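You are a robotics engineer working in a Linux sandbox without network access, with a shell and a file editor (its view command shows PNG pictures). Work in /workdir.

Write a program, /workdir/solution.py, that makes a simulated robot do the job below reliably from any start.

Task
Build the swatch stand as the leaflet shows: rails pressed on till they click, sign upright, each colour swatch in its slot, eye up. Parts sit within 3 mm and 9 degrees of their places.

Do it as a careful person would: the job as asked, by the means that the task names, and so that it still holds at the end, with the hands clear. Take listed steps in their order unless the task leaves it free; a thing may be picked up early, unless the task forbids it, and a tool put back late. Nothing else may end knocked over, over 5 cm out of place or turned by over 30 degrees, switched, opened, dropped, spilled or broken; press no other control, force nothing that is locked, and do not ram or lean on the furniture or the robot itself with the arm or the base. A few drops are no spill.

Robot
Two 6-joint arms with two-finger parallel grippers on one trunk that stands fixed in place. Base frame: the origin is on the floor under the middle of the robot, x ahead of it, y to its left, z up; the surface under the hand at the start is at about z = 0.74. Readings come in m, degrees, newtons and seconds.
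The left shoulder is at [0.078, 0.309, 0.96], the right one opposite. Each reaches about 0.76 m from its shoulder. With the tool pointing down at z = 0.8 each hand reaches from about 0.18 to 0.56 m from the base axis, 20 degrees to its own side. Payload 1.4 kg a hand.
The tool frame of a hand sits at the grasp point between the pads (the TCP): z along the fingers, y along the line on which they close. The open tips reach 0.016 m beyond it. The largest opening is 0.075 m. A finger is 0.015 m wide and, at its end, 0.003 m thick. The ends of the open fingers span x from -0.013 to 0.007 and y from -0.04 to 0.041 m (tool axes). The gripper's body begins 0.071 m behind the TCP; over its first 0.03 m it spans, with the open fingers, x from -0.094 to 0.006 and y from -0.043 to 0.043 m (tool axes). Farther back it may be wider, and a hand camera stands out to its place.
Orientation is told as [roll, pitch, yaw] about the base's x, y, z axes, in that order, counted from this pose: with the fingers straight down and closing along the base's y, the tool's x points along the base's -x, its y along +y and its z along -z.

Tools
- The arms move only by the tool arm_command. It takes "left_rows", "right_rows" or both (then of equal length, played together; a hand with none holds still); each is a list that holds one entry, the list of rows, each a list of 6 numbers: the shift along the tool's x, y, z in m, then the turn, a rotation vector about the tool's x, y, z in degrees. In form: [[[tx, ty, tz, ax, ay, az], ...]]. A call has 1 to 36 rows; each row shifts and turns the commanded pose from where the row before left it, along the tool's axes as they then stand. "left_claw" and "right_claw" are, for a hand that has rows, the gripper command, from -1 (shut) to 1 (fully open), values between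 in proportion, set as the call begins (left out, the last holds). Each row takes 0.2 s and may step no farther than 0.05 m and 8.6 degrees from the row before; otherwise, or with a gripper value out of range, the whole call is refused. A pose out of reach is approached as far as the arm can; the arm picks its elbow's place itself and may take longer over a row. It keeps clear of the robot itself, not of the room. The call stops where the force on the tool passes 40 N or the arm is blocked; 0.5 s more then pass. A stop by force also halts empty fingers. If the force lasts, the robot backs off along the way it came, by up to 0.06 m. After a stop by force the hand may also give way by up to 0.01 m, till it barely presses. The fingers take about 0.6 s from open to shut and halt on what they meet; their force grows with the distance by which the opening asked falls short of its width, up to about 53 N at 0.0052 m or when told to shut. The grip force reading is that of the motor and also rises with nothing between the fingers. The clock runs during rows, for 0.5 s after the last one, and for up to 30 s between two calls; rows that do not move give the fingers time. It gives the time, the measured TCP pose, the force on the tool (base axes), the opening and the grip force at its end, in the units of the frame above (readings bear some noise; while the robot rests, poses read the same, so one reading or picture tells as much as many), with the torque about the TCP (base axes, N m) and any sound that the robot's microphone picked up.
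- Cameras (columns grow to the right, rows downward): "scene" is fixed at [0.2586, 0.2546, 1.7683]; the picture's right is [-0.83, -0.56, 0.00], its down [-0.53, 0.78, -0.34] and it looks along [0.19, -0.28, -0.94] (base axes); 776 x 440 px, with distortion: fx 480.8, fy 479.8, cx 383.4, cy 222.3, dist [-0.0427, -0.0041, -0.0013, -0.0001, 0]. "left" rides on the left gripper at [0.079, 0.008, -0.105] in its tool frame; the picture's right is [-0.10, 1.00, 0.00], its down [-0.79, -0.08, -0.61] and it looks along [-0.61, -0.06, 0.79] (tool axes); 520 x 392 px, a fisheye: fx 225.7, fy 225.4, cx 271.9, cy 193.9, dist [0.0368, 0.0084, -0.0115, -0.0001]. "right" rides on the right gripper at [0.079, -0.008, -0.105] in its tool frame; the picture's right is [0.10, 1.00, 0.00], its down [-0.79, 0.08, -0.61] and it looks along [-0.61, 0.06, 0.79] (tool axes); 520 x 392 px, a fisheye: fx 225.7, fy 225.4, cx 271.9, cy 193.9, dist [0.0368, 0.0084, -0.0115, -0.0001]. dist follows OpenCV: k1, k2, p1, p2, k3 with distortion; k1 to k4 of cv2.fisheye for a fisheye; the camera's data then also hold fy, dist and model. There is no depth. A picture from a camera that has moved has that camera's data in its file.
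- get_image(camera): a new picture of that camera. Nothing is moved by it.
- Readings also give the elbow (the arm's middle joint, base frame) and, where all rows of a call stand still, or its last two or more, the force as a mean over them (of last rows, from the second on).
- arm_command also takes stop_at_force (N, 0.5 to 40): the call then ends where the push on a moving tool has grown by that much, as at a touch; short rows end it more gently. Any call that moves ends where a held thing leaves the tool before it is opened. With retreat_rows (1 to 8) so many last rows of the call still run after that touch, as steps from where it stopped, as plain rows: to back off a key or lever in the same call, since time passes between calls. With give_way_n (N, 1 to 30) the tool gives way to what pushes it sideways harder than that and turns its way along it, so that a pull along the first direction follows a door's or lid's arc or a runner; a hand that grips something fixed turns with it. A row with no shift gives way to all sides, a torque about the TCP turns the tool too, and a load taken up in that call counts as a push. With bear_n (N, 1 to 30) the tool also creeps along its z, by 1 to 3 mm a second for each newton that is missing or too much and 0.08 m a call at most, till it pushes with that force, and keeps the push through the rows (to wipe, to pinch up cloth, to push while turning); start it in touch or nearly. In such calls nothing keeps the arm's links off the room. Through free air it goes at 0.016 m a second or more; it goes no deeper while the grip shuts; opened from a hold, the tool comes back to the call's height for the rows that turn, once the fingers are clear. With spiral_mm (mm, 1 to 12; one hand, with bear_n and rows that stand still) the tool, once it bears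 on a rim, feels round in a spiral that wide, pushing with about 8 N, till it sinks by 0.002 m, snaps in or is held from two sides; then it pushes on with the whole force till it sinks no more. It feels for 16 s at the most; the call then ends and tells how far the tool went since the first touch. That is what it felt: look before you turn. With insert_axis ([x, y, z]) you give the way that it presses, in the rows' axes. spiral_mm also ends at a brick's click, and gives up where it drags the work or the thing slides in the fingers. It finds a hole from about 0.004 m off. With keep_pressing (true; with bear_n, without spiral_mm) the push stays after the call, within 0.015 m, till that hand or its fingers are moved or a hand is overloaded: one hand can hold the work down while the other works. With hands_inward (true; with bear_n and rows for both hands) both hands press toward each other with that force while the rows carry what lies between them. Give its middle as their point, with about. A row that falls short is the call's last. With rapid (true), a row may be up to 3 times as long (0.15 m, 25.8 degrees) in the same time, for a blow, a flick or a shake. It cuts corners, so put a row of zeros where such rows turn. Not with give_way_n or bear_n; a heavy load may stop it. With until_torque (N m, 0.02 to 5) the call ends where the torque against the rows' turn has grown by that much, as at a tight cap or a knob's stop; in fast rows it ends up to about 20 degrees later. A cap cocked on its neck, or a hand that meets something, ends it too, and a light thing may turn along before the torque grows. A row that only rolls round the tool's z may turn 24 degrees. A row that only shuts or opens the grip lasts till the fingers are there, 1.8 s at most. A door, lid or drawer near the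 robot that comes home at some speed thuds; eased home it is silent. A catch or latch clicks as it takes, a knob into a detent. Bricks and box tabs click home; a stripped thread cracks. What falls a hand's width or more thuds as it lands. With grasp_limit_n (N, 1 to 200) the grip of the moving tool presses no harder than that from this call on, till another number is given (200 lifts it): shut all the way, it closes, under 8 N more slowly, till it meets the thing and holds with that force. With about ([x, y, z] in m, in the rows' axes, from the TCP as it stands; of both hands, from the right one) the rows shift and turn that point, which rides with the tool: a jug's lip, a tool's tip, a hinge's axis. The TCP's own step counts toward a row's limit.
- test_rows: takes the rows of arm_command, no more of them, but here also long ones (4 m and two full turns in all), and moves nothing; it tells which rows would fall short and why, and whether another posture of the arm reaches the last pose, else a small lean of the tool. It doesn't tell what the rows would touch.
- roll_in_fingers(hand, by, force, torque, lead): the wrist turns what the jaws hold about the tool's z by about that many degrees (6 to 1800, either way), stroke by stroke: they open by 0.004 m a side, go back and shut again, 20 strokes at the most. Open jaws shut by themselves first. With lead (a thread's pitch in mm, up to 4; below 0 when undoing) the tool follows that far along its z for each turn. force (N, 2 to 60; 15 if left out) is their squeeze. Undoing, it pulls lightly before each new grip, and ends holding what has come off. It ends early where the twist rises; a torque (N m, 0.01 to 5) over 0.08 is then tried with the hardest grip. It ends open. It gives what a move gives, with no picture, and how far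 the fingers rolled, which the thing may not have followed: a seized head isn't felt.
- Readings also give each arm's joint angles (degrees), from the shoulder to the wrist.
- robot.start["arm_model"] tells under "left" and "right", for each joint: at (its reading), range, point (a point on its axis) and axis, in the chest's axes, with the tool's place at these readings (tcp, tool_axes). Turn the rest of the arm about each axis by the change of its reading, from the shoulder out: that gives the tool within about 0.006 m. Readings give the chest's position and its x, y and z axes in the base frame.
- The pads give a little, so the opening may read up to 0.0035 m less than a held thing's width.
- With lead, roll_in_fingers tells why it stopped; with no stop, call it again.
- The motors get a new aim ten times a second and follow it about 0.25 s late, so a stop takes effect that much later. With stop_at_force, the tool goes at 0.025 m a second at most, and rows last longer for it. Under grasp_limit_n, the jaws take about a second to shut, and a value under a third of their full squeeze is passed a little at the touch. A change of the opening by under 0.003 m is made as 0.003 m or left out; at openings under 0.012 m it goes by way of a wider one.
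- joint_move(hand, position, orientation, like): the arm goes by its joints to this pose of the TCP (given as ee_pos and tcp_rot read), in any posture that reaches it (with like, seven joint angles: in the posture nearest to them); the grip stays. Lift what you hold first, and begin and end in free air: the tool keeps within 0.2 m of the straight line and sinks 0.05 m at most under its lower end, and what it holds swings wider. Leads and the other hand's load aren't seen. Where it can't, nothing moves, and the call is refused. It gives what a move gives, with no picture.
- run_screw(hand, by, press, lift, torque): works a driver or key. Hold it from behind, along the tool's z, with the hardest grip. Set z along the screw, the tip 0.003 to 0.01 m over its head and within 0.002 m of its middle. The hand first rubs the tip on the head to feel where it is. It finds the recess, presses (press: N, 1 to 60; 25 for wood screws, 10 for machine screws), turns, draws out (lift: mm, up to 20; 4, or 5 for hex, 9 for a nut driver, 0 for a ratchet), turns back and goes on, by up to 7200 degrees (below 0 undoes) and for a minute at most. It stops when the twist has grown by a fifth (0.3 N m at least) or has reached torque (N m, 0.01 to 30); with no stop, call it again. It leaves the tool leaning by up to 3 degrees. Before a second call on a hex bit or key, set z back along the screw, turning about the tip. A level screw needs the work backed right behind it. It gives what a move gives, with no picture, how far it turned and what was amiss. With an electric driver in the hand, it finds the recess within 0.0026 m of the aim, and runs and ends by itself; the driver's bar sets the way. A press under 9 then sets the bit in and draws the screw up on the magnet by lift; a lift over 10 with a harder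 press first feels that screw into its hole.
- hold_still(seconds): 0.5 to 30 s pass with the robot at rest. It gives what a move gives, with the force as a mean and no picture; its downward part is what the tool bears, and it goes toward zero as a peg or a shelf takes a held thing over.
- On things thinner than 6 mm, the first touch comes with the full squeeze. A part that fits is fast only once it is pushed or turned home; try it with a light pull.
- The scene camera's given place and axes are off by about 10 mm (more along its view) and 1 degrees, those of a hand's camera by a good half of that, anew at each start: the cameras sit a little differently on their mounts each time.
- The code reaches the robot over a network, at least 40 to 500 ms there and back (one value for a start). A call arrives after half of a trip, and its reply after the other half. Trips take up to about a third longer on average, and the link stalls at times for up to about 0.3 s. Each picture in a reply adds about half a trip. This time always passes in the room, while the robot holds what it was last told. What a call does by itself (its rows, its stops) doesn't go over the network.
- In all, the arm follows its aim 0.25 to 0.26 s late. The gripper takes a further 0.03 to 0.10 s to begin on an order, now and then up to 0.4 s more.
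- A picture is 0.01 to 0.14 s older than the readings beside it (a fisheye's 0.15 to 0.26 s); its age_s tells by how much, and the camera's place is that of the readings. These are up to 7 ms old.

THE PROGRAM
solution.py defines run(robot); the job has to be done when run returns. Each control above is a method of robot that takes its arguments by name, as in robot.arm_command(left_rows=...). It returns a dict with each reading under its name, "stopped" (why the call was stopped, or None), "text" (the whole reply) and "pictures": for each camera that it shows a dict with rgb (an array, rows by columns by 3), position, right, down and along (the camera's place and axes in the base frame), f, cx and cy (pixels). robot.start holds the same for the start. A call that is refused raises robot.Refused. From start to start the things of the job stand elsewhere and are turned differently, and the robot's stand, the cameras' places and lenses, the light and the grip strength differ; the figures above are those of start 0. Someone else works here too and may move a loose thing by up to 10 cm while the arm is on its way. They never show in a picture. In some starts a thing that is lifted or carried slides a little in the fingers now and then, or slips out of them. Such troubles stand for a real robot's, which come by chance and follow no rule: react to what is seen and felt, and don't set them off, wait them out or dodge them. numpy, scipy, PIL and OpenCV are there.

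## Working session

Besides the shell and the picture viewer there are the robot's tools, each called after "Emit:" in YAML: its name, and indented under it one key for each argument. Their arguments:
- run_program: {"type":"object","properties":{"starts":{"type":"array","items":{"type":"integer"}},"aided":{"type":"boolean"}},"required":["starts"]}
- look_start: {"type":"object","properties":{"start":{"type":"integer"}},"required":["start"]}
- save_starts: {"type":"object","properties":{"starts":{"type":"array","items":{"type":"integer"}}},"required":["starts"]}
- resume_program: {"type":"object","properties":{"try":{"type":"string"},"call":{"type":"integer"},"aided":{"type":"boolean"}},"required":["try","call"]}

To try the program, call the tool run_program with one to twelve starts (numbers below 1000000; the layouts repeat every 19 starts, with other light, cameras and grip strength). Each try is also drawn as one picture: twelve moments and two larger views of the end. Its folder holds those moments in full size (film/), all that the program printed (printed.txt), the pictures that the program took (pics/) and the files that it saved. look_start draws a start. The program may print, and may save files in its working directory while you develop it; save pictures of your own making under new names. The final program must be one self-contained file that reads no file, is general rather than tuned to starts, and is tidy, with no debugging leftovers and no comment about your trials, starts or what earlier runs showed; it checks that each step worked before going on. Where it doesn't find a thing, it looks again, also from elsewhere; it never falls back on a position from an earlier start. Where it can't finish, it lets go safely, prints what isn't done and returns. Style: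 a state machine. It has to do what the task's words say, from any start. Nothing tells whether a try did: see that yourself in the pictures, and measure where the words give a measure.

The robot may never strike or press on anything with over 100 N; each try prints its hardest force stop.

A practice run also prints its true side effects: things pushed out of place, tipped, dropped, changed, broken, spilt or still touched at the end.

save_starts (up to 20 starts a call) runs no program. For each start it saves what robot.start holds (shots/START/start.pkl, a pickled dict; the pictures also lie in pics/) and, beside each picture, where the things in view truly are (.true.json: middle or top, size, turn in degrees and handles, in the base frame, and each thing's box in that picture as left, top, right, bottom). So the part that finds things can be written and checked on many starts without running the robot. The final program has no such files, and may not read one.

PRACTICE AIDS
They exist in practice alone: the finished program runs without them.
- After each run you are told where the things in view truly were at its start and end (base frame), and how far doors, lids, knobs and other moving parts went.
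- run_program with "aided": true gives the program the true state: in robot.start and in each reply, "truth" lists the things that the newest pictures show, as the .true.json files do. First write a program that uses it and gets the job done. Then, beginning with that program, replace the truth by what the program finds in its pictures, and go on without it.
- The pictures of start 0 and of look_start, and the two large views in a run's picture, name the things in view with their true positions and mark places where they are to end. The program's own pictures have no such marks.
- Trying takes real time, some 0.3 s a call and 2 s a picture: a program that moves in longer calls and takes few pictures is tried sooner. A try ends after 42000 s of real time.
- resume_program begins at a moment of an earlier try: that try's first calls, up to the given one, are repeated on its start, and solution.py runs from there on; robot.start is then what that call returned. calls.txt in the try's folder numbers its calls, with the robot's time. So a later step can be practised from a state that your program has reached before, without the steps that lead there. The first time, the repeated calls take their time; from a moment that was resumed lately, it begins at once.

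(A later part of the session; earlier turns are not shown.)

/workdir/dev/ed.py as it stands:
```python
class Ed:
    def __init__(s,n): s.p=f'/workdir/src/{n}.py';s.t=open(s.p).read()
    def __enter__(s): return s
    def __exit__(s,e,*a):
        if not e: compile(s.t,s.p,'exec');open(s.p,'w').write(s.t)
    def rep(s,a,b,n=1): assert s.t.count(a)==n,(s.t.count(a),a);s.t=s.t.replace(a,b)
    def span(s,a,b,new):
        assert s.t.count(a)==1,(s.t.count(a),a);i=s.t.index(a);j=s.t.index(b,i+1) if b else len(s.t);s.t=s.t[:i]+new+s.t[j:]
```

View /workdir/v/a.png

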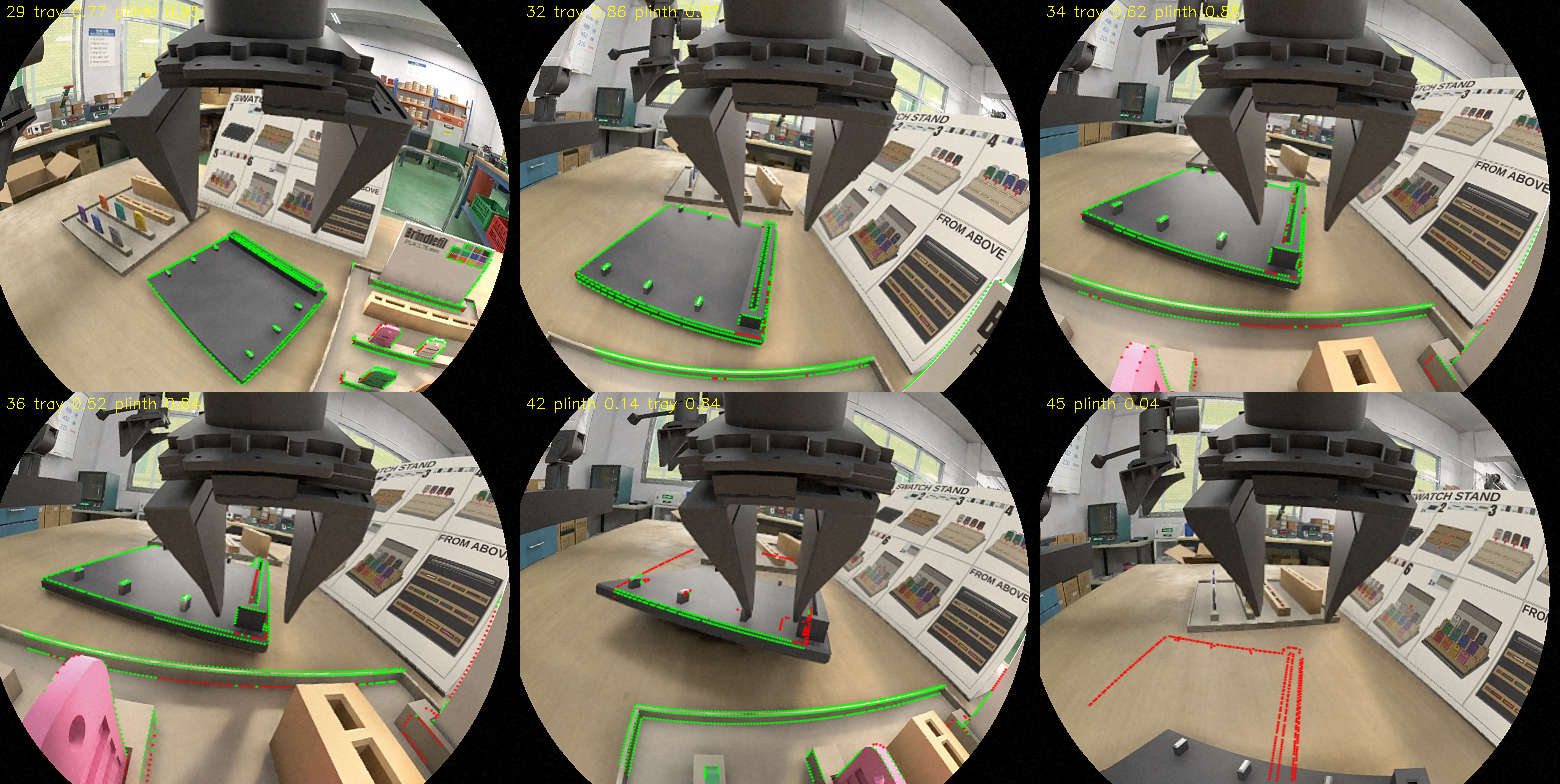

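```bash
cd /workdir; grep -H "# plan plinth" runs/03[1-8]_*/say.txt | awk -F'[][]' '{split($2,a," "); if (a[1]>80||a[1]<-80) print $0}' | cut -c1-150; echo; grep -l "held thing left" runs/0{29,30,31,37,38}_*/say.txt | while read f; do echo $f; grep -B3 "held thing left" $f | grep -v "^   see" | cut -c1-130 | tail -3; done
```

```text
runs/036_start311/say.txt:  # plan plinth right 10 40 [93.6 76.7 31.2] [-0.6  0.1 -0.8] [345.  -5.]
runs/037_start235/say.txt:  # plan plinth right 10 39 [93.6 76.7 31.2] [-0.6  0.1 -0.8] [345.  -5.]
runs/038_start235/say.txt:  # plan plinth right 10 40 [93.6 76.7 31.2] [-0.6  0.1 -0.8] [345.  -5.]
runs/038_start254/say.txt:  # plan plinth right 28 40 [93.6 78.5 29.7] [-0.6  0.  -0.8] [345.  -5.]

runs/038_start235/say.txt
   37 r to [593.5 -73.1 771.1] err [-0.1 -0.   0.6] [ 0.  -0.1  0.1] F [-0. -1.  1.] op 39.8
   38 r play  [593.5 -72.7 771.6] F [0.3, -0.5, 0.9] op 18.7  
   39 r play  [522.3 -73.5 769.4] F [1.0, 0.6, -0.1] op 0.0 stopped in row 10 (right hand): the held thing left the tool; the commgrep: runs/030_*/say.txt: No such file or directory
```

```bash
cd /workdir; for r in 036_start311 037_start235 038_start254; do echo == $r; grep -A16 "# plan plinth right .* \[93.6" runs/$r/say.txt | grep -v "^   see" | cut -c1-130; done; grep -l "stopped in row" runs/03[1-8]_*/say.txt | wc -l; grep -h "# plan plinth" runs/029_start22[0-9]/say.txt runs/031*/say.txt | awk '$6>30' | cut -c1-120 | head -40
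```

```text
== 036_start311
  # plan plinth right 10 40 [93.6 76.7 31.2] [-0.6  0.1 -0.8] [345.  -5.]
   31 r to [593.1 -73.9 856.3] err [4.4 0.6 2.4] [ 0.3 -0.9 -0.2] F [-1.  0.  0.] op 40.3
   33 r to [592.9 -74.1 796.2] err [-0.6  0.7 -0.7] [ 0.  -0.1  0.2] F [ 0. -0.  1.] op 40.3
   35 r to [592.9 -74.2 771.2] err [-0.8  0.6  0.3] [0.  0.5 0.1] F [-1.  1.  0.] op 40.3
   37 r play  [593.  -73.6 771.2] F [7.0, 1.9, 0.7] op 18.8  
   38 r to [496.2 -66.7 772.2] err [15.2 -4.1  6.7] [ 1.1 -1.8 -3.6] F [ 6. -1. -0.] op 18.2
   39 r play  [502.8 -69.7 773.6] F [0.7, -0.3, -0.4] op 40.3  
   40 r to [502.8 -69.7 833.6] err [-0.6 -1.2 -4.8] [-0.5  0.3 -0.1] F [ 0.  0. -2.] op 40.3
   42 r to [ 330. -340.  930.] err [-1.4  1.5 -1.7] [ 0.2 -0.2 -0.4] F [ 2. -0. -0.] op 40.3
== 037_start235
  # plan plinth right 10 39 [93.6 76.7 31.2] [-0.6  0.1 -0.8] [345.  -5.]
   31 r to [594.5 -74.  856.2] err [0.1 2.4 2.2] [ 0.3 -0.3  0. ] F [12.  2.  1.] op 39.8
   33 r to [594.4 -73.9 796.3] err [ 0.1 -0.7  0.7] [0.1 0.1 0.1] F [2. 0. 1.] op 39.8
   hunt 34 plinth 0.78 [461.6  67.1 740.3] -104.4 up [-0.  0.  1.]
  # track moved 137.75 251
  # TROUBLE the plinth has moved
== 34 back_off t 126.4 cpu 54.79
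   35 r to [582.  -99.8 837.6] err [-2.1 -1.8 -4.8] [-0.1  0.6 -0.1] F [ 2.  1. -0.] op 39.8
   36 r to [ 330. -340.  930.] err [ 1.1 -0.1  1.6] [ 0.  -0.  -0.2] F [2. 0. 0.] op 39.8
== 36 search t 137.0 cpu 54.84
== 36 draw_plinth t 137.0 cpu 54.84
== 038_start254
  # plan plinth right 28 40 [93.6 78.5 29.7] [-0.6  0.  -0.8] [345.  -5.]
   31 r to [578.5 -82.1 854.7] err [ 0.1  1.2 -3.4] [-0.1  0.2  0.1] F [ 1.  1. -0.] op 40.3
   33 r to [594.7 -73.8 794.8] err [1.7 0.6 4. ] [ 0.1 -0.3  0.1] F [-4. -1.  1.] op 40.3
   35 r to [594.7 -74.  794.7] err [ 0.   0.8 -1.5] [ 0.2  0.2 -0.3] F [-1. -1. -1.] op 40.3
   36 r to [594.7 -74.  769.7] err [0.2 0.7 1.5] [ 0.2 -0.3  0.2] F [1. 0. 0.] op 40.3
   38 r to [594.7 -74.  769.8] err [-0.2 -1.  -0.1] [-0.1  0.1 -0.1] F [4. 2. 1.] op 40.5
   39 r play  [594.9 -74.8 770.2] F [3.2, 1.3, 0.3] op 17.7  
   41 r to [320.3 -67.8 771.2] err [-5.4 -4.6 -0.4] [-1.   0.5  1.9] F [ 1. -1. -0.] op 17.7
   42 r play  [315.9 -73.7 771. ] F [0.4, 0.1, -1.2] op 39.8  
   43 r to [315.9 -73.7 831. ] err [-3.1 -2.7 -0.3] [-0.2  0.3  0. ] F [ 0. -1. -1.] op 39.8
3
  # plan plinth left 35 51 [-5.6 78.5 29.7] [ 0.6  0.  -0.8] [345.  -5.]
  # plan plinth left 33 53 [-2.  78.5 30.7] [ 0.3  0.  -0.9] [345.  -5.]
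  # plan plinth left 45 45 [-1.8 78.5 30.7] [-0.1  0.  -1. ] [345.  -5.]
  # plan plinth right 29 38 [40.6 78.5 29.7] [-0.6  0.  -0.8] [355.  -5.]
  # plan plinth left 24 33 [-2.  78.5 30.7] [ 0.3  0.  -0.9] [345.  -5.]
  # plan plinth right 32 32 [ 5.6 78.5 29.7] [-0.6  0.  -0.8] [355.  -5.]
  # plan plinth right 10 39 [40.6 76.7 31.2] [-0.6  0.1 -0.8] [345.  -5.]
  # plan plinth right 37 50 [-5.6 78.5 29.7] [ 0.6  0.  -0.8] [345.  -5.]
  # plan plinth left 35 51 [-5.6 78.5 29.7] [ 0.6  0.  -0.8] [345.  -5.]
  # plan plinth left 33 53 [-2.  78.5 30.7] [ 0.3  0.  -0.9] [345.  -5.]
  # plan plinth left 45 45 [-1.8 78.5 30.7] [-0.1  0.  -1. ] [345.  -5.]
  # plan plinth right 28 37 [40.6 78.5 29.7] [-0.6  0.  -0.8] [355.  -5.]
  # plan plinth left 24 33 [-2.  78.5 30.7] [ 0.3  0.  -0.9] [345.  -5.]
```

```bash
cd /workdir; cat > /tmp/e2.py <<'EOF'
from ed import Ed
with Ed('c_job') as e:
    e.rep('''        """A hold on one of its bars that takes a body far along its way, and how far."""
        plans, free = [], [arm for arm in self.arms if not arm.held]
        for arm, (bar, width), x, yaw, lean, tilt in product(free, body.bars, (0, -35, 35, -70, 70, -88, 88), (0, 180), (LEAN, 5, 35), range(-24, 25, 8)):
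''','''        """A hold on one of its bars that takes a body far along its way, and how far. A bar's very end comes last."""
        plans, free = [], [arm for arm in self.arms if not arm.held]
        places = {side * x: cost for x, cost in ((0, 0), (35, 1.75), (70, 3.5), (80, 4), (88, 35)) for side in (-1, 1)}
        for arm, (bar, width), x, yaw, lean, tilt in product(free, body.bars, places, (0, 180), (LEAN, 5, 35), range(-24, 25, 8)):
''')
    e.rep("- abs(tilt) - abs(x) / 20 - abs(lean","- abs(tilt) - places[x] - abs(lean")
EOF
PYTHONPATH=dev python3 /tmp/e2.py; python3 - <<'EOF'
for s in range(260,290): print(s,s%19,end=' | ')
EOF
cp -r src v/src_039
```

```text
260 13 | 261 14 | 262 15 | 263 16 | 264 17 | 265 18 | 266 0 | 267 1 | 268 2 | 269 3 | 270 4 | 271 5 | 272 6 | 273 7 | 274 8 | 275 9 | 276 10 | 277 11 | 278 12 | 279 13 | 280 14 | 281 15 | 282 16 | 283 17 | 284 18 | 285 0 | 286 1 | 287 2 | 288 3 | 289 4 | 
```

Emit:
run_program:
  starts: [235,251,260,261,262,263,264,265,266,267,268,269]

```text
start 235: the program ran to its end; ended at 426 s after 92 calls; force stops 0; side effects: none; picture: runs/039_start235/film.png
truly, at the start (base frame, m): swatch stand plinth middle [0.542, 0.029, 0.753], turned -104.0 degrees; colour swatch middle [0.485, -0.325, 0.769], turned -90.0 degrees; colour swatch middle [0.545, 0.405, 0.769], turned -87.0 degrees; colour swatch middle [0.553, 0.265, 0.769], turned -87.0 degrees; colour swatch middle [0.545, -0.185, 0.769], turned -90.0 degrees; colour swatch middle [0.485, -0.185, 0.769], turned -90.0 degrees; colour swatch middle [0.549, 0.335, 0.769], turned -87.0 degrees; colour swatch middle [0.489, 0.331, 0.769], turned -87.0 degrees; colour swatch middle [0.485, 0.401, 0.769], turned -87.0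 degrees; colour swatch middle [0.545, -0.255, 0.769], turned -90.0 degrees; colour swatch middle [0.494, 0.261, 0.769], turned -87.0 degrees; colour swatch middle [0.485, -0.255, 0.769], turned -90.0 degrees; colour swatch middle [0.545, -0.325, 0.769], turned -90.0 degrees; header sign middle [0.67, -0.255, 0.808], turned -90.0 degrees; low rail middle [0.609, 0.339, 0.752], turned -87.0 degrees; middle rail middle [0.605, -0.255, 0.76], turned -90.0 degrees
truly, at the end (base frame, m): swatch stand plinth middle [0.606, 0.028, 0.753], turned -102.0 degrees; colour swatch middle [0.485, -0.325, 0.769], turned -90.0 degrees; colour swatch middle [0.545, 0.405, 0.769], turned -87.0 degrees; colour swatch middle [0.553, 0.265, 0.769], turned -87.0 degrees; colour swatch middle [0.545, -0.185, 0.769], turned -90.0 degrees; colour swatch middle [0.485, -0.185, 0.769], turned -90.0 degrees; colour swatch middle [0.549, 0.335, 0.769], turned -87.0 degrees; colour swatch middle [0.489, 0.331, 0.769], turned -87.0 degrees; colour swatch middle [0.485, 0.401, 0.769], turned -87.0 degrees; colour swatch middle [0.545, -0.255, 0.769], turned -90.0 degrees; colour swatch middle [0.494, 0.261, 0.769], turned -87.0 degrees; colour swatch middle [0.485, -0.255, 0.769], turned -90.0 degrees; colour swatch middle [0.545, -0.325, 0.769], turned -90.0 degrees; header sign middle [0.67, -0.255, 0.808], turned -90.0 degrees; low rail middle [0.609, 0.339, 0.752], turned -87.0 degrees; middle rail middle [0.605, -0.255, 0.76], turned -90.0 degrees
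Not done: low rail, middle rail, high rail, white swatch, grey swatch, brown swatch, black swatch, green swatch, teal swatch, blue swatch, purple swatch, red swatch, orange swatch, yellow swatch, pink swatch, sign

start 251: the program ran to its end; ended at 1585 s after 660 calls; force stops 1, the hardest at 40 N; side effects: none; picture: runs/039_start251/film.png
truly, at the start (base frame, m): swatch stand plinth middle [0.569, 0.092, 0.753], turned 69.0 degrees; colour swatch middle [0.485, -0.275, 0.769], turned -90.0 degrees; colour swatch middle [0.562, 0.453, 0.769], turned -90.0 degrees; colour swatch middle [0.563, 0.313, 0.769], turned -90.0 degrees; colour swatch middle [0.545, -0.135, 0.769], turned -90.0 degrees; colour swatch middle [0.485, -0.135, 0.769], turned -90.0 degrees; colour swatch middle [0.563, 0.383, 0.769], turned -90.0 degrees; colour swatch middle [0.503, 0.382, 0.769], turned -90.0 degrees; colour swatch middle [0.502, 0.452, 0.769], turned -90.0 degrees; colour swatch middle [0.545, -0.205, 0.769], turned -90.0 degrees; colour swatch middle [0.503, 0.312, 0.769], turned -90.0 degrees; colour swatch middle [0.485, -0.205, 0.769], turned -90.0 degrees; colour swatch middle [0.545, -0.275, 0.769], turned -90.0 degrees; header sign middle [0.67, -0.205, 0.808], turned -90.0 degrees; low rail middle [0.623, 0.383, 0.752], turned -90.0 degrees; middle rail middle [0.615, -0.215, 0.755], turned 77.0 degrees
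truly, at the end (base frame, m): swatch stand plinth middle [0.33, 0.049, 0.753], turned 180.0 degrees; colour swatch middle [0.39, 0.111, 0.784], turned 180.0 degrees; colour swatch middle [0.35, 0.112, 0.784], turned 180.0 degrees; colour swatch middle [0.31, 0.111, 0.784], turned 179.0 degrees; colour swatch middle [0.27, 0.111, 0.784], turned 180.0 degrees; colour swatch middle [0.39, 0.064, 0.8], turned 180.0 degrees; colour swatch middle [0.35, 0.064, 0.8], turned -180.0 degrees; colour swatch middle [0.31, 0.064, 0.8], turned 179.0 degrees; colour swatch middle [0.27, 0.064, 0.8], turned 180.0 degrees; colour swatch middle [0.39, 0.015, 0.816], turned 180.0 degrees; colour swatch middle [0.35, 0.015, 0.816], turned 180.0 degrees; colour swatch middle [0.31, 0.017, 0.816], turned 180.0 degrees; colour swatch middle [0.27, 0.015, 0.816], turned -180.0 degrees; header sign middle [0.33, -0.028, 0.817], turned 180.0 degrees; low rail middle [0.33, 0.111, 0.761], turned 180.0 degrees; middle rail middle [0.33, 0.063, 0.769], turned 180.0 degrees

start 260: the program ran to its end; ended at 1324 s after 560 calls; force stops 0; side effects: none; picture: runs/039_start260/film.png
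truly, at the start (base frame, m): swatch stand plinth middle [0.501, 0.082, 0.753], turned 151.0 degrees; colour swatch middle [0.436, -0.277, 0.769], turned -93.0 degrees; colour swatch middle [0.495, 0.475, 0.769], turned -90.0 degrees; colour swatch middle [0.495, 0.335, 0.769], turned -90.0 degrees; colour swatch middle [0.504, -0.14, 0.769], turned -93.0 degrees; colour swatch middle [0.444, -0.137, 0.769], turned -93.0 degrees; colour swatch middle [0.495, 0.405, 0.769], turned -90.0 degrees; colour swatch middle [0.435, 0.405, 0.769], turned -90.0 degrees; colour swatch middle [0.435, 0.475, 0.769], turned -90.0 degrees; colour swatch middle [0.5, -0.21, 0.769], turned -93.0 degrees; colour swatch middle [0.435, 0.335, 0.769], turned -90.0 degrees; colour swatch middle [0.44, -0.207, 0.769], turned -93.0 degrees; colour swatch middle [0.496, -0.28, 0.769], turned -93.0 degrees; header sign middle [0.625, -0.217, 0.808], turned -93.0 degrees; low rail middle [0.555, 0.405, 0.752], turned -90.0 degrees; middle rail middle [0.56, -0.214, 0.76], turned -93.0 degrees
truly, at the end (base frame, m): swatch stand plinth middle [0.331, 0.053, 0.753], turned -179.0 degrees; colour swatch middle [0.389, 0.116, 0.784], turned -180.0 degrees; colour swatch middle [0.349, 0.115, 0.784], turned -179.0 degrees; colour swatch middle [0.31, 0.114, 0.784], turned -179.0 degrees; colour swatch middle [0.269, 0.113, 0.784], turned -180.0 degrees; colour swatch middle [0.39, 0.068, 0.8], turned -179.0 degrees; colour swatch middle [0.35, 0.066, 0.8], turned -179.0 degrees; colour swatch middle [0.31, 0.066, 0.8], turned -179.0 degrees; colour swatch middle [0.27, 0.065, 0.8], turned -179.0 degrees; colour swatch middle [0.391, 0.02, 0.816], turned -178.0 degrees; colour swatch middle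 [0.351, 0.019, 0.816], turned -179.0 degrees; colour swatch middle [0.312, 0.018, 0.816], turned -179.0 degrees; colour swatch middle [0.271, 0.017, 0.816], turned -178.0 degrees; header sign middle [0.333, -0.026, 0.817], turned -179.0 degrees; low rail middle [0.33, 0.115, 0.761], turned -179.0 degrees; middle rail middle [0.331, 0.067, 0.769], turned -179.0 degrees

start 261: the program ran to its end; ended at 1324 s after 571 calls; force stops 0; side effects: none; picture: runs/039_start261/film.png
truly, at the start (base frame, m): swatch stand plinth middle [0.487, -0.071, 0.753], turned -14.0 degrees; colour swatch middle [0.435, -0.425, 0.769], turned -90.0 degrees; colour swatch middle [0.507, 0.323, 0.769], turned -92.0 degrees; colour swatch middle [0.503, 0.183, 0.769], turned -92.0 degrees; colour swatch middle [0.495, -0.285, 0.769], turned -90.0 degrees; colour swatch middle [0.435, -0.285, 0.769], turned -90.0 degrees; colour swatch middle [0.505, 0.253, 0.769], turned -92.0 degrees; colour swatch middle [0.445, 0.255, 0.769], turned -92.0 degrees; colour swatch middle [0.447, 0.325, 0.769], turned -92.0 degrees; colour swatch middle [0.495, -0.355, 0.769], turned -90.0 degrees; colour swatch middle [0.443, 0.185, 0.769], turned -92.0 degrees; colour swatch middle [0.435, -0.355, 0.769], turned -90.0 degrees; colour swatch middle [0.495, -0.425, 0.769], turned -90.0 degrees; header sign middle [0.62, -0.355, 0.808], turned -90.0 degrees; low rail middle [0.565, 0.252, 0.752], turned -92.0 degrees; middle rail middle [0.555, -0.355, 0.76], turned -90.0 degrees
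truly, at the end (base frame, m): swatch stand plinth middle [0.351, -0.013, 0.753], turned 179.0 degrees; colour swatch middle [0.412, 0.048, 0.784], turned -1.0 degrees; colour swatch middle [0.371, 0.049, 0.784], turned 179.0 degrees; colour swatch middle [0.331, 0.049, 0.784], turned -1.0 degrees; colour swatch middle [0.291, 0.05, 0.784], turned 180.0 degrees; colour swatch middle [0.411, 0.0, 0.8], turned 178.0 degrees; colour swatch middle [0.371, 0.001, 0.8], turned -1.0 degrees; colour swatch middle [0.331, 0.001, 0.8], turned -2.0 degrees; colour swatch middle [0.291, 0.004, 0.8], turned 179.0 degrees; colour swatch middle [0.41, -0.048, 0.816], turned 0.0 degrees; colour swatch middle [0.37, -0.047, 0.816], turned -1.0 degrees; colour swatch middle [0.33, -0.047, 0.816], turned -1.0 degrees; colour swatch middle [0.29, -0.046, 0.816], turned -1.0 degrees; header sign middle [0.35, -0.091, 0.817], turned 179.0 degrees; low rail middle [0.352, 0.049, 0.761], turned -1.0 degrees; middle rail middle [0.351, 0.001, 0.769], turned -1.0 degrees

start 262: the program ran to its end; ended at 1585 s after 593 calls; force stops 0; side effects: none; picture: runs/039_start262/film.png
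truly, at the start (base frame, m): swatch stand plinth middle [0.496, 0.007, 0.753], turned 39.0 degrees; colour swatch middle [0.435, -0.375, 0.769], turned -90.0 degrees; colour swatch middle [0.495, 0.375, 0.769], turned -90.0 degrees; colour swatch middle [0.495, 0.235, 0.769], turned -90.0 degrees; colour swatch middle [0.495, -0.235, 0.769], turned -90.0 degrees; colour swatch middle [0.435, -0.235, 0.769], turned -90.0 degrees; colour swatch middle [0.495, 0.305, 0.769], turned -90.0 degrees; colour swatch middle [0.435, 0.305, 0.769], turned -90.0 degrees; colour swatch middle [0.435, 0.375, 0.769], turned -90.0 degrees; colour swatch middle [0.495, -0.305, 0.769], turned -90.0 degrees; colour swatch middle [0.435, 0.235, 0.769], turned -90.0 degrees; colour swatch middle [0.435, -0.305, 0.769], turned -90.0 degrees; colour swatch middle [0.495, -0.375, 0.769], turned -90.0 degrees; header sign middle [0.62, -0.305, 0.808], turned -90.0 degrees; low rail middle [0.555, 0.305, 0.752], turned -90.0 degrees; middle rail middle [0.555, -0.305, 0.76], turned -90.0 degrees
truly, at the end (base frame, m): swatch stand plinth middle [0.348, 0.012, 0.753], turned 178.0 degrees; colour swatch middle [0.409, 0.072, 0.784], turned -2.0 degrees; colour swatch middle [0.369, 0.073, 0.784], turned 178.0 degrees; colour swatch middle [0.329, 0.075, 0.784], turned -2.0 degrees; colour swatch middle [0.289, 0.075, 0.784], turned 178.0 degrees; colour swatch middle [0.408, 0.024, 0.8], turned 178.0 degrees; colour swatch middle [0.368, 0.025, 0.8], turned -2.0 degrees; colour swatch middle [0.328, 0.027, 0.8], turned -2.0 degrees; colour swatch middle [0.288, 0.028, 0.8], turned 178.0 degrees; colour swatch middle [0.406, -0.024, 0.816], turned -1.0 degrees; colour swatch middle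 [0.366, -0.022, 0.816], turned -2.0 degrees; colour swatch middle [0.326, -0.022, 0.816], turned -3.0 degrees; colour swatch middle [0.287, -0.021, 0.816], turned -2.0 degrees; header sign middle [0.346, -0.066, 0.817], turned 178.0 degrees; low rail middle [0.349, 0.074, 0.761], turned -2.0 degrees; middle rail middle [0.348, 0.026, 0.769], turned -2.0 degrees

start 263: the program ran to its end; ended at 1354 s after 558 calls; force stops 0; side effects: none; picture: runs/039_start263/film.png
truly, at the start (base frame, m): swatch stand plinth middle [0.562, 0.046, 0.753], turned -132.0 degrees; colour swatch middle [0.485, -0.325, 0.769], turned -90.0 degrees; colour swatch middle [0.551, 0.419, 0.769], turned -87.0 degrees; colour swatch middle [0.558, 0.279, 0.769], turned -87.0 degrees; colour swatch middle [0.545, -0.185, 0.769], turned -90.0 degrees; colour swatch middle [0.485, -0.185, 0.769], turned -90.0 degrees; colour swatch middle [0.555, 0.349, 0.769], turned -87.0 degrees; colour swatch middle [0.495, 0.346, 0.769], turned -87.0 degrees; colour swatch middle [0.491, 0.416, 0.769], turned -87.0 degrees; colour swatch middle [0.545, -0.255, 0.769], turned -90.0 degrees; colour swatch middle [0.498, 0.276, 0.769], turned -87.0 degrees; colour swatch middle [0.485, -0.255, 0.769], turned -90.0 degrees; colour swatch middle [0.545, -0.325, 0.769], turned -90.0 degrees; header sign middle [0.67, -0.255, 0.808], turned -90.0 degrees; low rail middle [0.615, 0.352, 0.752], turned -87.0 degrees; middle rail middle [0.605, -0.255, 0.76], turned -90.0 degrees
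truly, at the end (base frame, m): swatch stand plinth middle [0.348, 0.01, 0.753], turned -178.0 degrees; colour swatch middle [0.406, 0.074, 0.784], turned 1.0 degrees; colour swatch middle [0.366, 0.073, 0.784], turned -179.0 degrees; colour swatch middle [0.326, 0.072, 0.784], turned 1.0 degrees; colour swatch middle [0.286, 0.073, 0.784], turned -178.0 degrees; colour swatch middle [0.408, 0.027, 0.8], turned -179.0 degrees; colour swatch middle [0.368, 0.025, 0.8], turned -179.0 degrees; colour swatch middle [0.328, 0.024, 0.8], turned -179.0 degrees; colour swatch middle [0.288, 0.023, 0.8], turned -179.0 degrees; colour swatch middle [0.409, -0.023, 0.816], turned -178.0 degrees; colour swatch middle [0.369, -0.023, 0.816], turned 2.0 degrees; colour swatch middle [0.329, -0.025, 0.816], turned -179.0 degrees; colour swatch middle [0.289, -0.026, 0.816], turned 2.0 degrees; header sign middle [0.351, -0.068, 0.817], turned -179.0 degrees; low rail middle [0.347, 0.072, 0.761], turned -178.0 degrees; middle rail middle [0.348, 0.024, 0.769], turned -179.0 degrees

start 264: the program ran to its end; ended at 1387 s after 572 calls; force stops 0; side effects: none; picture: runs/039_start264/film.png
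truly, at the start (base frame, m): swatch stand plinth middle [0.454, 0.006, 0.753], turned -80.0 degrees; colour swatch middle [0.435, -0.375, 0.769], turned -90.0 degrees; colour swatch middle [0.504, 0.366, 0.769], turned -91.0 degrees; colour swatch middle [0.501, 0.226, 0.769], turned -91.0 degrees; colour swatch middle [0.495, -0.235, 0.769], turned -90.0 degrees; colour swatch middle [0.435, -0.235, 0.769], turned -90.0 degrees; colour swatch middle [0.502, 0.296, 0.769], turned -91.0 degrees; colour swatch middle [0.442, 0.297, 0.769], turned -91.0 degrees; colour swatch middle [0.444, 0.367, 0.769], turned -91.0 degrees; colour swatch middle [0.495, -0.305, 0.769], turned -90.0 degrees; colour swatch middle [0.441, 0.227, 0.769], turned -91.0 degrees; colour swatch middle [0.435, -0.305, 0.769], turned -90.0 degrees; colour swatch middle [0.495, -0.375, 0.769], turned -90.0 degrees; header sign middle [0.62, -0.305, 0.808], turned -90.0 degrees; low rail middle [0.562, 0.295, 0.752], turned -91.0 degrees; middle rail middle [0.524, -0.301, 0.755], turned 92.0 degrees
truly, at the end (base frame, m): swatch stand plinth middle [0.363, -0.001, 0.753], turned -179.0 degrees; colour swatch middle [0.422, 0.062, 0.784], turned 0.0 degrees; colour swatch middle [0.382, 0.061, 0.784], turned -179.0 degrees; colour swatch middle [0.342, 0.06, 0.784], turned 1.0 degrees; colour swatch middle [0.302, 0.059, 0.784], turned -179.0 degrees; colour swatch middle [0.422, 0.014, 0.8], turned -179.0 degrees; colour swatch middle [0.382, 0.013, 0.8], turned 1.0 degrees; colour swatch middle [0.342, 0.012, 0.8], turned -179.0 degrees; colour swatch middle [0.303, 0.012, 0.8], turned -179.0 degrees; colour swatch middle [0.423, -0.034, 0.816], turned 1.0 degrees; colour swatch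 middle [0.383, -0.035, 0.816], turned 1.0 degrees; colour swatch middle [0.344, -0.036, 0.816], turned 0.0 degrees; colour swatch middle [0.304, -0.036, 0.816], turned 1.0 degrees; header sign middle [0.365, -0.08, 0.817], turned -179.0 degrees; low rail middle [0.362, 0.061, 0.761], turned -179.0 degrees; middle rail middle [0.363, 0.013, 0.769], turned -179.0 degrees

start 265: the program ran to its end; ended at 1440 s after 572 calls; force stops 0; side effects: none; picture: runs/039_start265/film.png
truly, at the start (base frame, m): swatch stand plinth middle [0.496, -0.018, 0.753], turned -104.0 degrees; colour swatch middle [0.435, -0.375, 0.769], turned -90.0 degrees; colour swatch middle [0.502, 0.354, 0.769], turned -91.0 degrees; colour swatch middle [0.5, 0.214, 0.769], turned -91.0 degrees; colour swatch middle [0.495, -0.235, 0.769], turned -90.0 degrees; colour swatch middle [0.435, -0.235, 0.769], turned -90.0 degrees; colour swatch middle [0.501, 0.284, 0.769], turned -91.0 degrees; colour swatch middle [0.441, 0.285, 0.769], turned -91.0 degrees; colour swatch middle [0.442, 0.355, 0.769], turned -91.0 degrees; colour swatch middle [0.495, -0.305, 0.769], turned -90.0 degrees; colour swatch middle [0.44, 0.215, 0.769], turned -91.0 degrees; colour swatch middle [0.435, -0.305, 0.769], turned -90.0 degrees; colour swatch middle [0.495, -0.375, 0.769], turned -90.0 degrees; header sign middle [0.62, -0.305, 0.808], turned -90.0 degrees; low rail middle [0.561, 0.283, 0.752], turned -91.0 degrees; middle rail middle [0.546, -0.331, 0.755], turned -88.0 degrees
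truly, at the end (base frame, m): swatch stand plinth middle [0.346, 0.0, 0.753], turned -177.0 degrees; colour swatch middle [0.403, 0.065, 0.784], turned 3.0 degrees; colour swatch middle [0.363, 0.063, 0.784], turned -178.0 degrees; colour swatch middle [0.324, 0.061, 0.784], turned 2.0 degrees; colour swatch middle [0.283, 0.059, 0.784], turned -177.0 degrees; colour swatch middle [0.406, 0.017, 0.8], turned -177.0 degrees; colour swatch middle [0.365, 0.015, 0.8], turned 2.0 degrees; colour swatch middle [0.326, 0.013, 0.8], turned 2.0 degrees; colour swatch middle [0.285, 0.01, 0.8], turned -177.0 degrees; colour swatch middle [0.408, -0.031, 0.816], turned -177.0 degrees; colour swatch middle [0.368, -0.033, 0.816], turned 3.0 degrees; colour swatch middle [0.328, -0.035, 0.816], turned 2.0 degrees; colour swatch middle [0.288, -0.037, 0.816], turned 3.0 degrees; header sign middle [0.351, -0.078, 0.817], turned -177.0 degrees; low rail middle [0.343, 0.062, 0.761], turned 3.0 degrees; middle rail middle [0.346, 0.014, 0.769], turned -177.0 degrees

start 266: the program ran to its end; ended at 1343 s after 542 calls; force stops 0; side effects: none; picture: runs/039_start266/film.png
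truly, at the start (base frame, m): swatch stand plinth middle [0.468, 0.013, 0.753], turned -165.0 degrees; colour swatch middle [0.435, -0.375, 0.769], turned -90.0 degrees; colour swatch middle [0.504, 0.371, 0.769], turned -93.0 degrees; colour swatch middle [0.496, 0.232, 0.769], turned -93.0 degrees; colour swatch middle [0.495, -0.235, 0.769], turned -90.0 degrees; colour swatch middle [0.435, -0.235, 0.769], turned -90.0 degrees; colour swatch middle [0.5, 0.302, 0.769], turned -93.0 degrees; colour swatch middle [0.44, 0.305, 0.769], turned -93.0 degrees; colour swatch middle [0.444, 0.375, 0.769], turned -93.0 degrees; colour swatch middle [0.495, -0.305, 0.769], turned -90.0 degrees; colour swatch middle [0.437, 0.235, 0.769], turned -93.0 degrees; colour swatch middle [0.435, -0.305, 0.769], turned -90.0 degrees; colour swatch middle [0.495, -0.375, 0.769], turned -90.0 degrees; header sign middle [0.62, -0.305, 0.808], turned -90.0 degrees; low rail middle [0.56, 0.298, 0.752], turned -93.0 degrees; middle rail middle [0.555, -0.305, 0.76], turned -90.0 degrees
truly, at the end (base frame, m): swatch stand plinth middle [0.364, -0.004, 0.753], turned 179.0 degrees; colour swatch middle [0.424, 0.057, 0.784], turned -1.0 degrees; colour swatch middle [0.384, 0.057, 0.784], turned 179.0 degrees; colour swatch middle [0.345, 0.057, 0.784], turned 0.0 degrees; colour swatch middle [0.304, 0.058, 0.784], turned 179.0 degrees; colour swatch middle [0.424, 0.009, 0.8], turned 179.0 degrees; colour swatch middle [0.384, 0.009, 0.8], turned 179.0 degrees; colour swatch middle [0.344, 0.01, 0.8], turned 179.0 degrees; colour swatch middle [0.303, 0.011, 0.8], turned 179.0 degrees; colour swatch middle [0.423, -0.039, 0.816], turned -1.0 degrees; colour swatch middle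 [0.383, -0.038, 0.816], turned 0.0 degrees; colour swatch middle [0.343, -0.038, 0.816], turned -1.0 degrees; colour swatch middle [0.303, -0.038, 0.816], turned -1.0 degrees; header sign middle [0.364, -0.086, 0.817], turned 179.0 degrees; low rail middle [0.364, 0.058, 0.761], turned 180.0 degrees; middle rail middle [0.364, 0.01, 0.769], turned -1.0 degrees

start 267: the program ran to its end; ended at 1374 s after 589 calls; force stops 0; side effects: none; picture: runs/039_start267/film.png
truly, at the start (base frame, m): swatch stand plinth middle [0.467, 0.039, 0.753], turned -179.0 degrees; colour swatch middle [0.435, -0.321, 0.769], turned -91.0 degrees; colour swatch middle [0.506, 0.422, 0.769], turned -93.0 degrees; colour swatch middle [0.499, 0.282, 0.769], turned -93.0 degrees; colour swatch middle [0.498, -0.182, 0.769], turned -91.0 degrees; colour swatch middle [0.438, -0.181, 0.769], turned -91.0 degrees; colour swatch middle [0.503, 0.352, 0.769], turned -93.0 degrees; colour swatch middle [0.443, 0.355, 0.769], turned -93.0 degrees; colour swatch middle [0.446, 0.425, 0.769], turned -93.0 degrees; colour swatch middle [0.496, -0.252, 0.769], turned -91.0 degrees; colour swatch middle [0.439, 0.285, 0.769], turned -93.0 degrees; colour swatch middle [0.436, -0.251, 0.769], turned -91.0 degrees; colour swatch middle [0.495, -0.322, 0.769], turned -91.0 degrees; header sign middle [0.621, -0.255, 0.808], turned -91.0 degrees; low rail middle [0.563, 0.349, 0.752], turned -93.0 degrees; middle rail middle [0.556, -0.253, 0.76], turned -91.0 degrees
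truly, at the end (base frame, m): swatch stand plinth middle [0.36, 0.013, 0.753], turned -176.0 degrees; colour swatch middle [0.415, 0.078, 0.784], turned 4.0 degrees; colour swatch middle [0.376, 0.077, 0.784], turned -177.0 degrees; colour swatch middle [0.336, 0.074, 0.784], turned -176.0 degrees; colour swatch middle [0.296, 0.071, 0.784], turned -176.0 degrees; colour swatch middle [0.419, 0.031, 0.8], turned -176.0 degrees; colour swatch middle [0.379, 0.029, 0.8], turned -176.0 degrees; colour swatch middle [0.339, 0.026, 0.8], turned -176.0 degrees; colour swatch middle [0.299, 0.023, 0.8], turned -176.0 degrees; colour swatch middle [0.422, -0.017, 0.816], turned -177.0 degrees; colour swatch middle [0.382, -0.019, 0.816], turned -176.0 degrees; colour swatch middle [0.343, -0.022, 0.816], turned -176.0 degrees; colour swatch middle [0.302, -0.025, 0.816], turned 5.0 degrees; header sign middle [0.366, -0.061, 0.817], turned -176.0 degrees; low rail middle [0.356, 0.075, 0.761], turned -176.0 degrees; middle rail middle [0.359, 0.027, 0.769], turned -176.0 degrees

start 268: the program ran to its end; ended at 1435 s after 553 calls; force stops 0; side effects: none; picture: runs/039_start268/film.png
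truly, at the start (base frame, m): swatch stand plinth middle [0.478, 0.052, 0.753], turned -177.0 degrees; colour swatch middle [0.435, -0.325, 0.769], turned -90.0 degrees; colour swatch middle [0.495, 0.425, 0.769], turned -90.0 degrees; colour swatch middle [0.495, 0.285, 0.769], turned -90.0 degrees; colour swatch middle [0.495, -0.185, 0.769], turned -90.0 degrees; colour swatch middle [0.435, -0.185, 0.769], turned -90.0 degrees; colour swatch middle [0.495, 0.355, 0.769], turned -90.0 degrees; colour swatch middle [0.435, 0.355, 0.769], turned -90.0 degrees; colour swatch middle [0.435, 0.425, 0.769], turned -90.0 degrees; colour swatch middle [0.495, -0.255, 0.769], turned -90.0 degrees; colour swatch middle [0.435, 0.285, 0.769], turned -90.0 degrees; colour swatch middle [0.435, -0.255, 0.769], turned -90.0 degrees; colour swatch middle [0.495, -0.325, 0.769], turned -90.0 degrees; header sign middle [0.62, -0.255, 0.808], turned -90.0 degrees; low rail middle [0.555, 0.355, 0.752], turned -90.0 degrees; middle rail middle [0.555, -0.255, 0.76], turned -90.0 degrees
truly, at the end (base frame, m): swatch stand plinth middle [0.358, 0.004, 0.753], turned -178.0 degrees; colour swatch middle [0.415, 0.068, 0.784], turned 2.0 degrees; colour swatch middle [0.375, 0.067, 0.784], turned -178.0 degrees; colour swatch middle [0.335, 0.065, 0.784], turned 2.0 degrees; colour swatch middle [0.295, 0.063, 0.784], turned -178.0 degrees; colour swatch middle [0.417, 0.02, 0.8], turned -178.0 degrees; colour swatch middle [0.377, 0.016, 0.8], turned -178.0 degrees; colour swatch middle [0.337, 0.017, 0.8], turned -178.0 degrees; colour swatch middle [0.297, 0.016, 0.8], turned -178.0 degrees; colour swatch middle [0.419, -0.028, 0.816], turned -177.0 degrees; colour swatch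 middle [0.379, -0.029, 0.816], turned 2.0 degrees; colour swatch middle [0.34, -0.031, 0.816], turned -179.0 degrees; colour swatch middle [0.299, -0.033, 0.816], turned 2.0 degrees; header sign middle [0.362, -0.074, 0.817], turned -178.0 degrees; low rail middle [0.355, 0.066, 0.761], turned -178.0 degrees; middle rail middle [0.358, 0.018, 0.769], turned -178.0 degrees

start 269: the program ran to its end; ended at 1457 s after 592 calls; force stops 0; side effects: none; picture: runs/039_start269/film.png
truly, at the start (base frame, m): swatch stand plinth middle [0.523, 0.069, 0.753], turned 37.0 degrees; colour swatch middle [0.435, -0.325, 0.769], turned -90.0 degrees; colour swatch middle [0.495, 0.425, 0.769], turned -90.0 degrees; colour swatch middle [0.495, 0.285, 0.769], turned -90.0 degrees; colour swatch middle [0.495, -0.185, 0.769], turned -90.0 degrees; colour swatch middle [0.435, -0.185, 0.769], turned -90.0 degrees; colour swatch middle [0.495, 0.355, 0.769], turned -90.0 degrees; colour swatch middle [0.435, 0.355, 0.769], turned -90.0 degrees; colour swatch middle [0.435, 0.425, 0.769], turned -90.0 degrees; colour swatch middle [0.495, -0.255, 0.769], turned -90.0 degrees; colour swatch middle [0.435, 0.285, 0.769], turned -90.0 degrees; colour swatch middle [0.435, -0.255, 0.769], turned -90.0 degrees; colour swatch middle [0.495, -0.325, 0.769], turned -90.0 degrees; header sign middle [0.62, -0.255, 0.808], turned -90.0 degrees; low rail middle [0.513, 0.376, 0.752], turned 90.0 degrees; middle rail middle [0.555, -0.255, 0.76], turned -90.0 degrees
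truly, at the end (base frame, m): swatch stand plinth middle [0.356, 0.013, 0.753], turned -179.0 degrees; colour swatch middle [0.414, 0.076, 0.784], turned 1.0 degrees; colour swatch middle [0.374, 0.075, 0.784], turned -180.0 degrees; colour swatch middle [0.334, 0.075, 0.784], turned 1.0 degrees; colour swatch middle [0.294, 0.074, 0.784], turned -179.0 degrees; colour swatch middle [0.415, 0.028, 0.8], turned -179.0 degrees; colour swatch middle [0.375, 0.028, 0.8], turned -179.0 degrees; colour swatch middle [0.335, 0.027, 0.8], turned -179.0 degrees; colour swatch middle [0.296, 0.026, 0.8], turned -179.0 degrees; colour swatch middle [0.417, -0.019, 0.816], turned -179.0 degrees; colour swatch middle [0.376, -0.021, 0.816], turned 2.0 degrees; colour swatch middle [0.336, -0.022, 0.816], turned -179.0 degrees; colour swatch middle [0.297, -0.023, 0.816], turned 1.0 degrees; header sign middle [0.358, -0.069, 0.817], turned -179.0 degrees; low rail middle [0.355, 0.075, 0.761], turned 1.0 degrees; middle rail middle [0.356, 0.027, 0.769], turned -179.0 degrees
```

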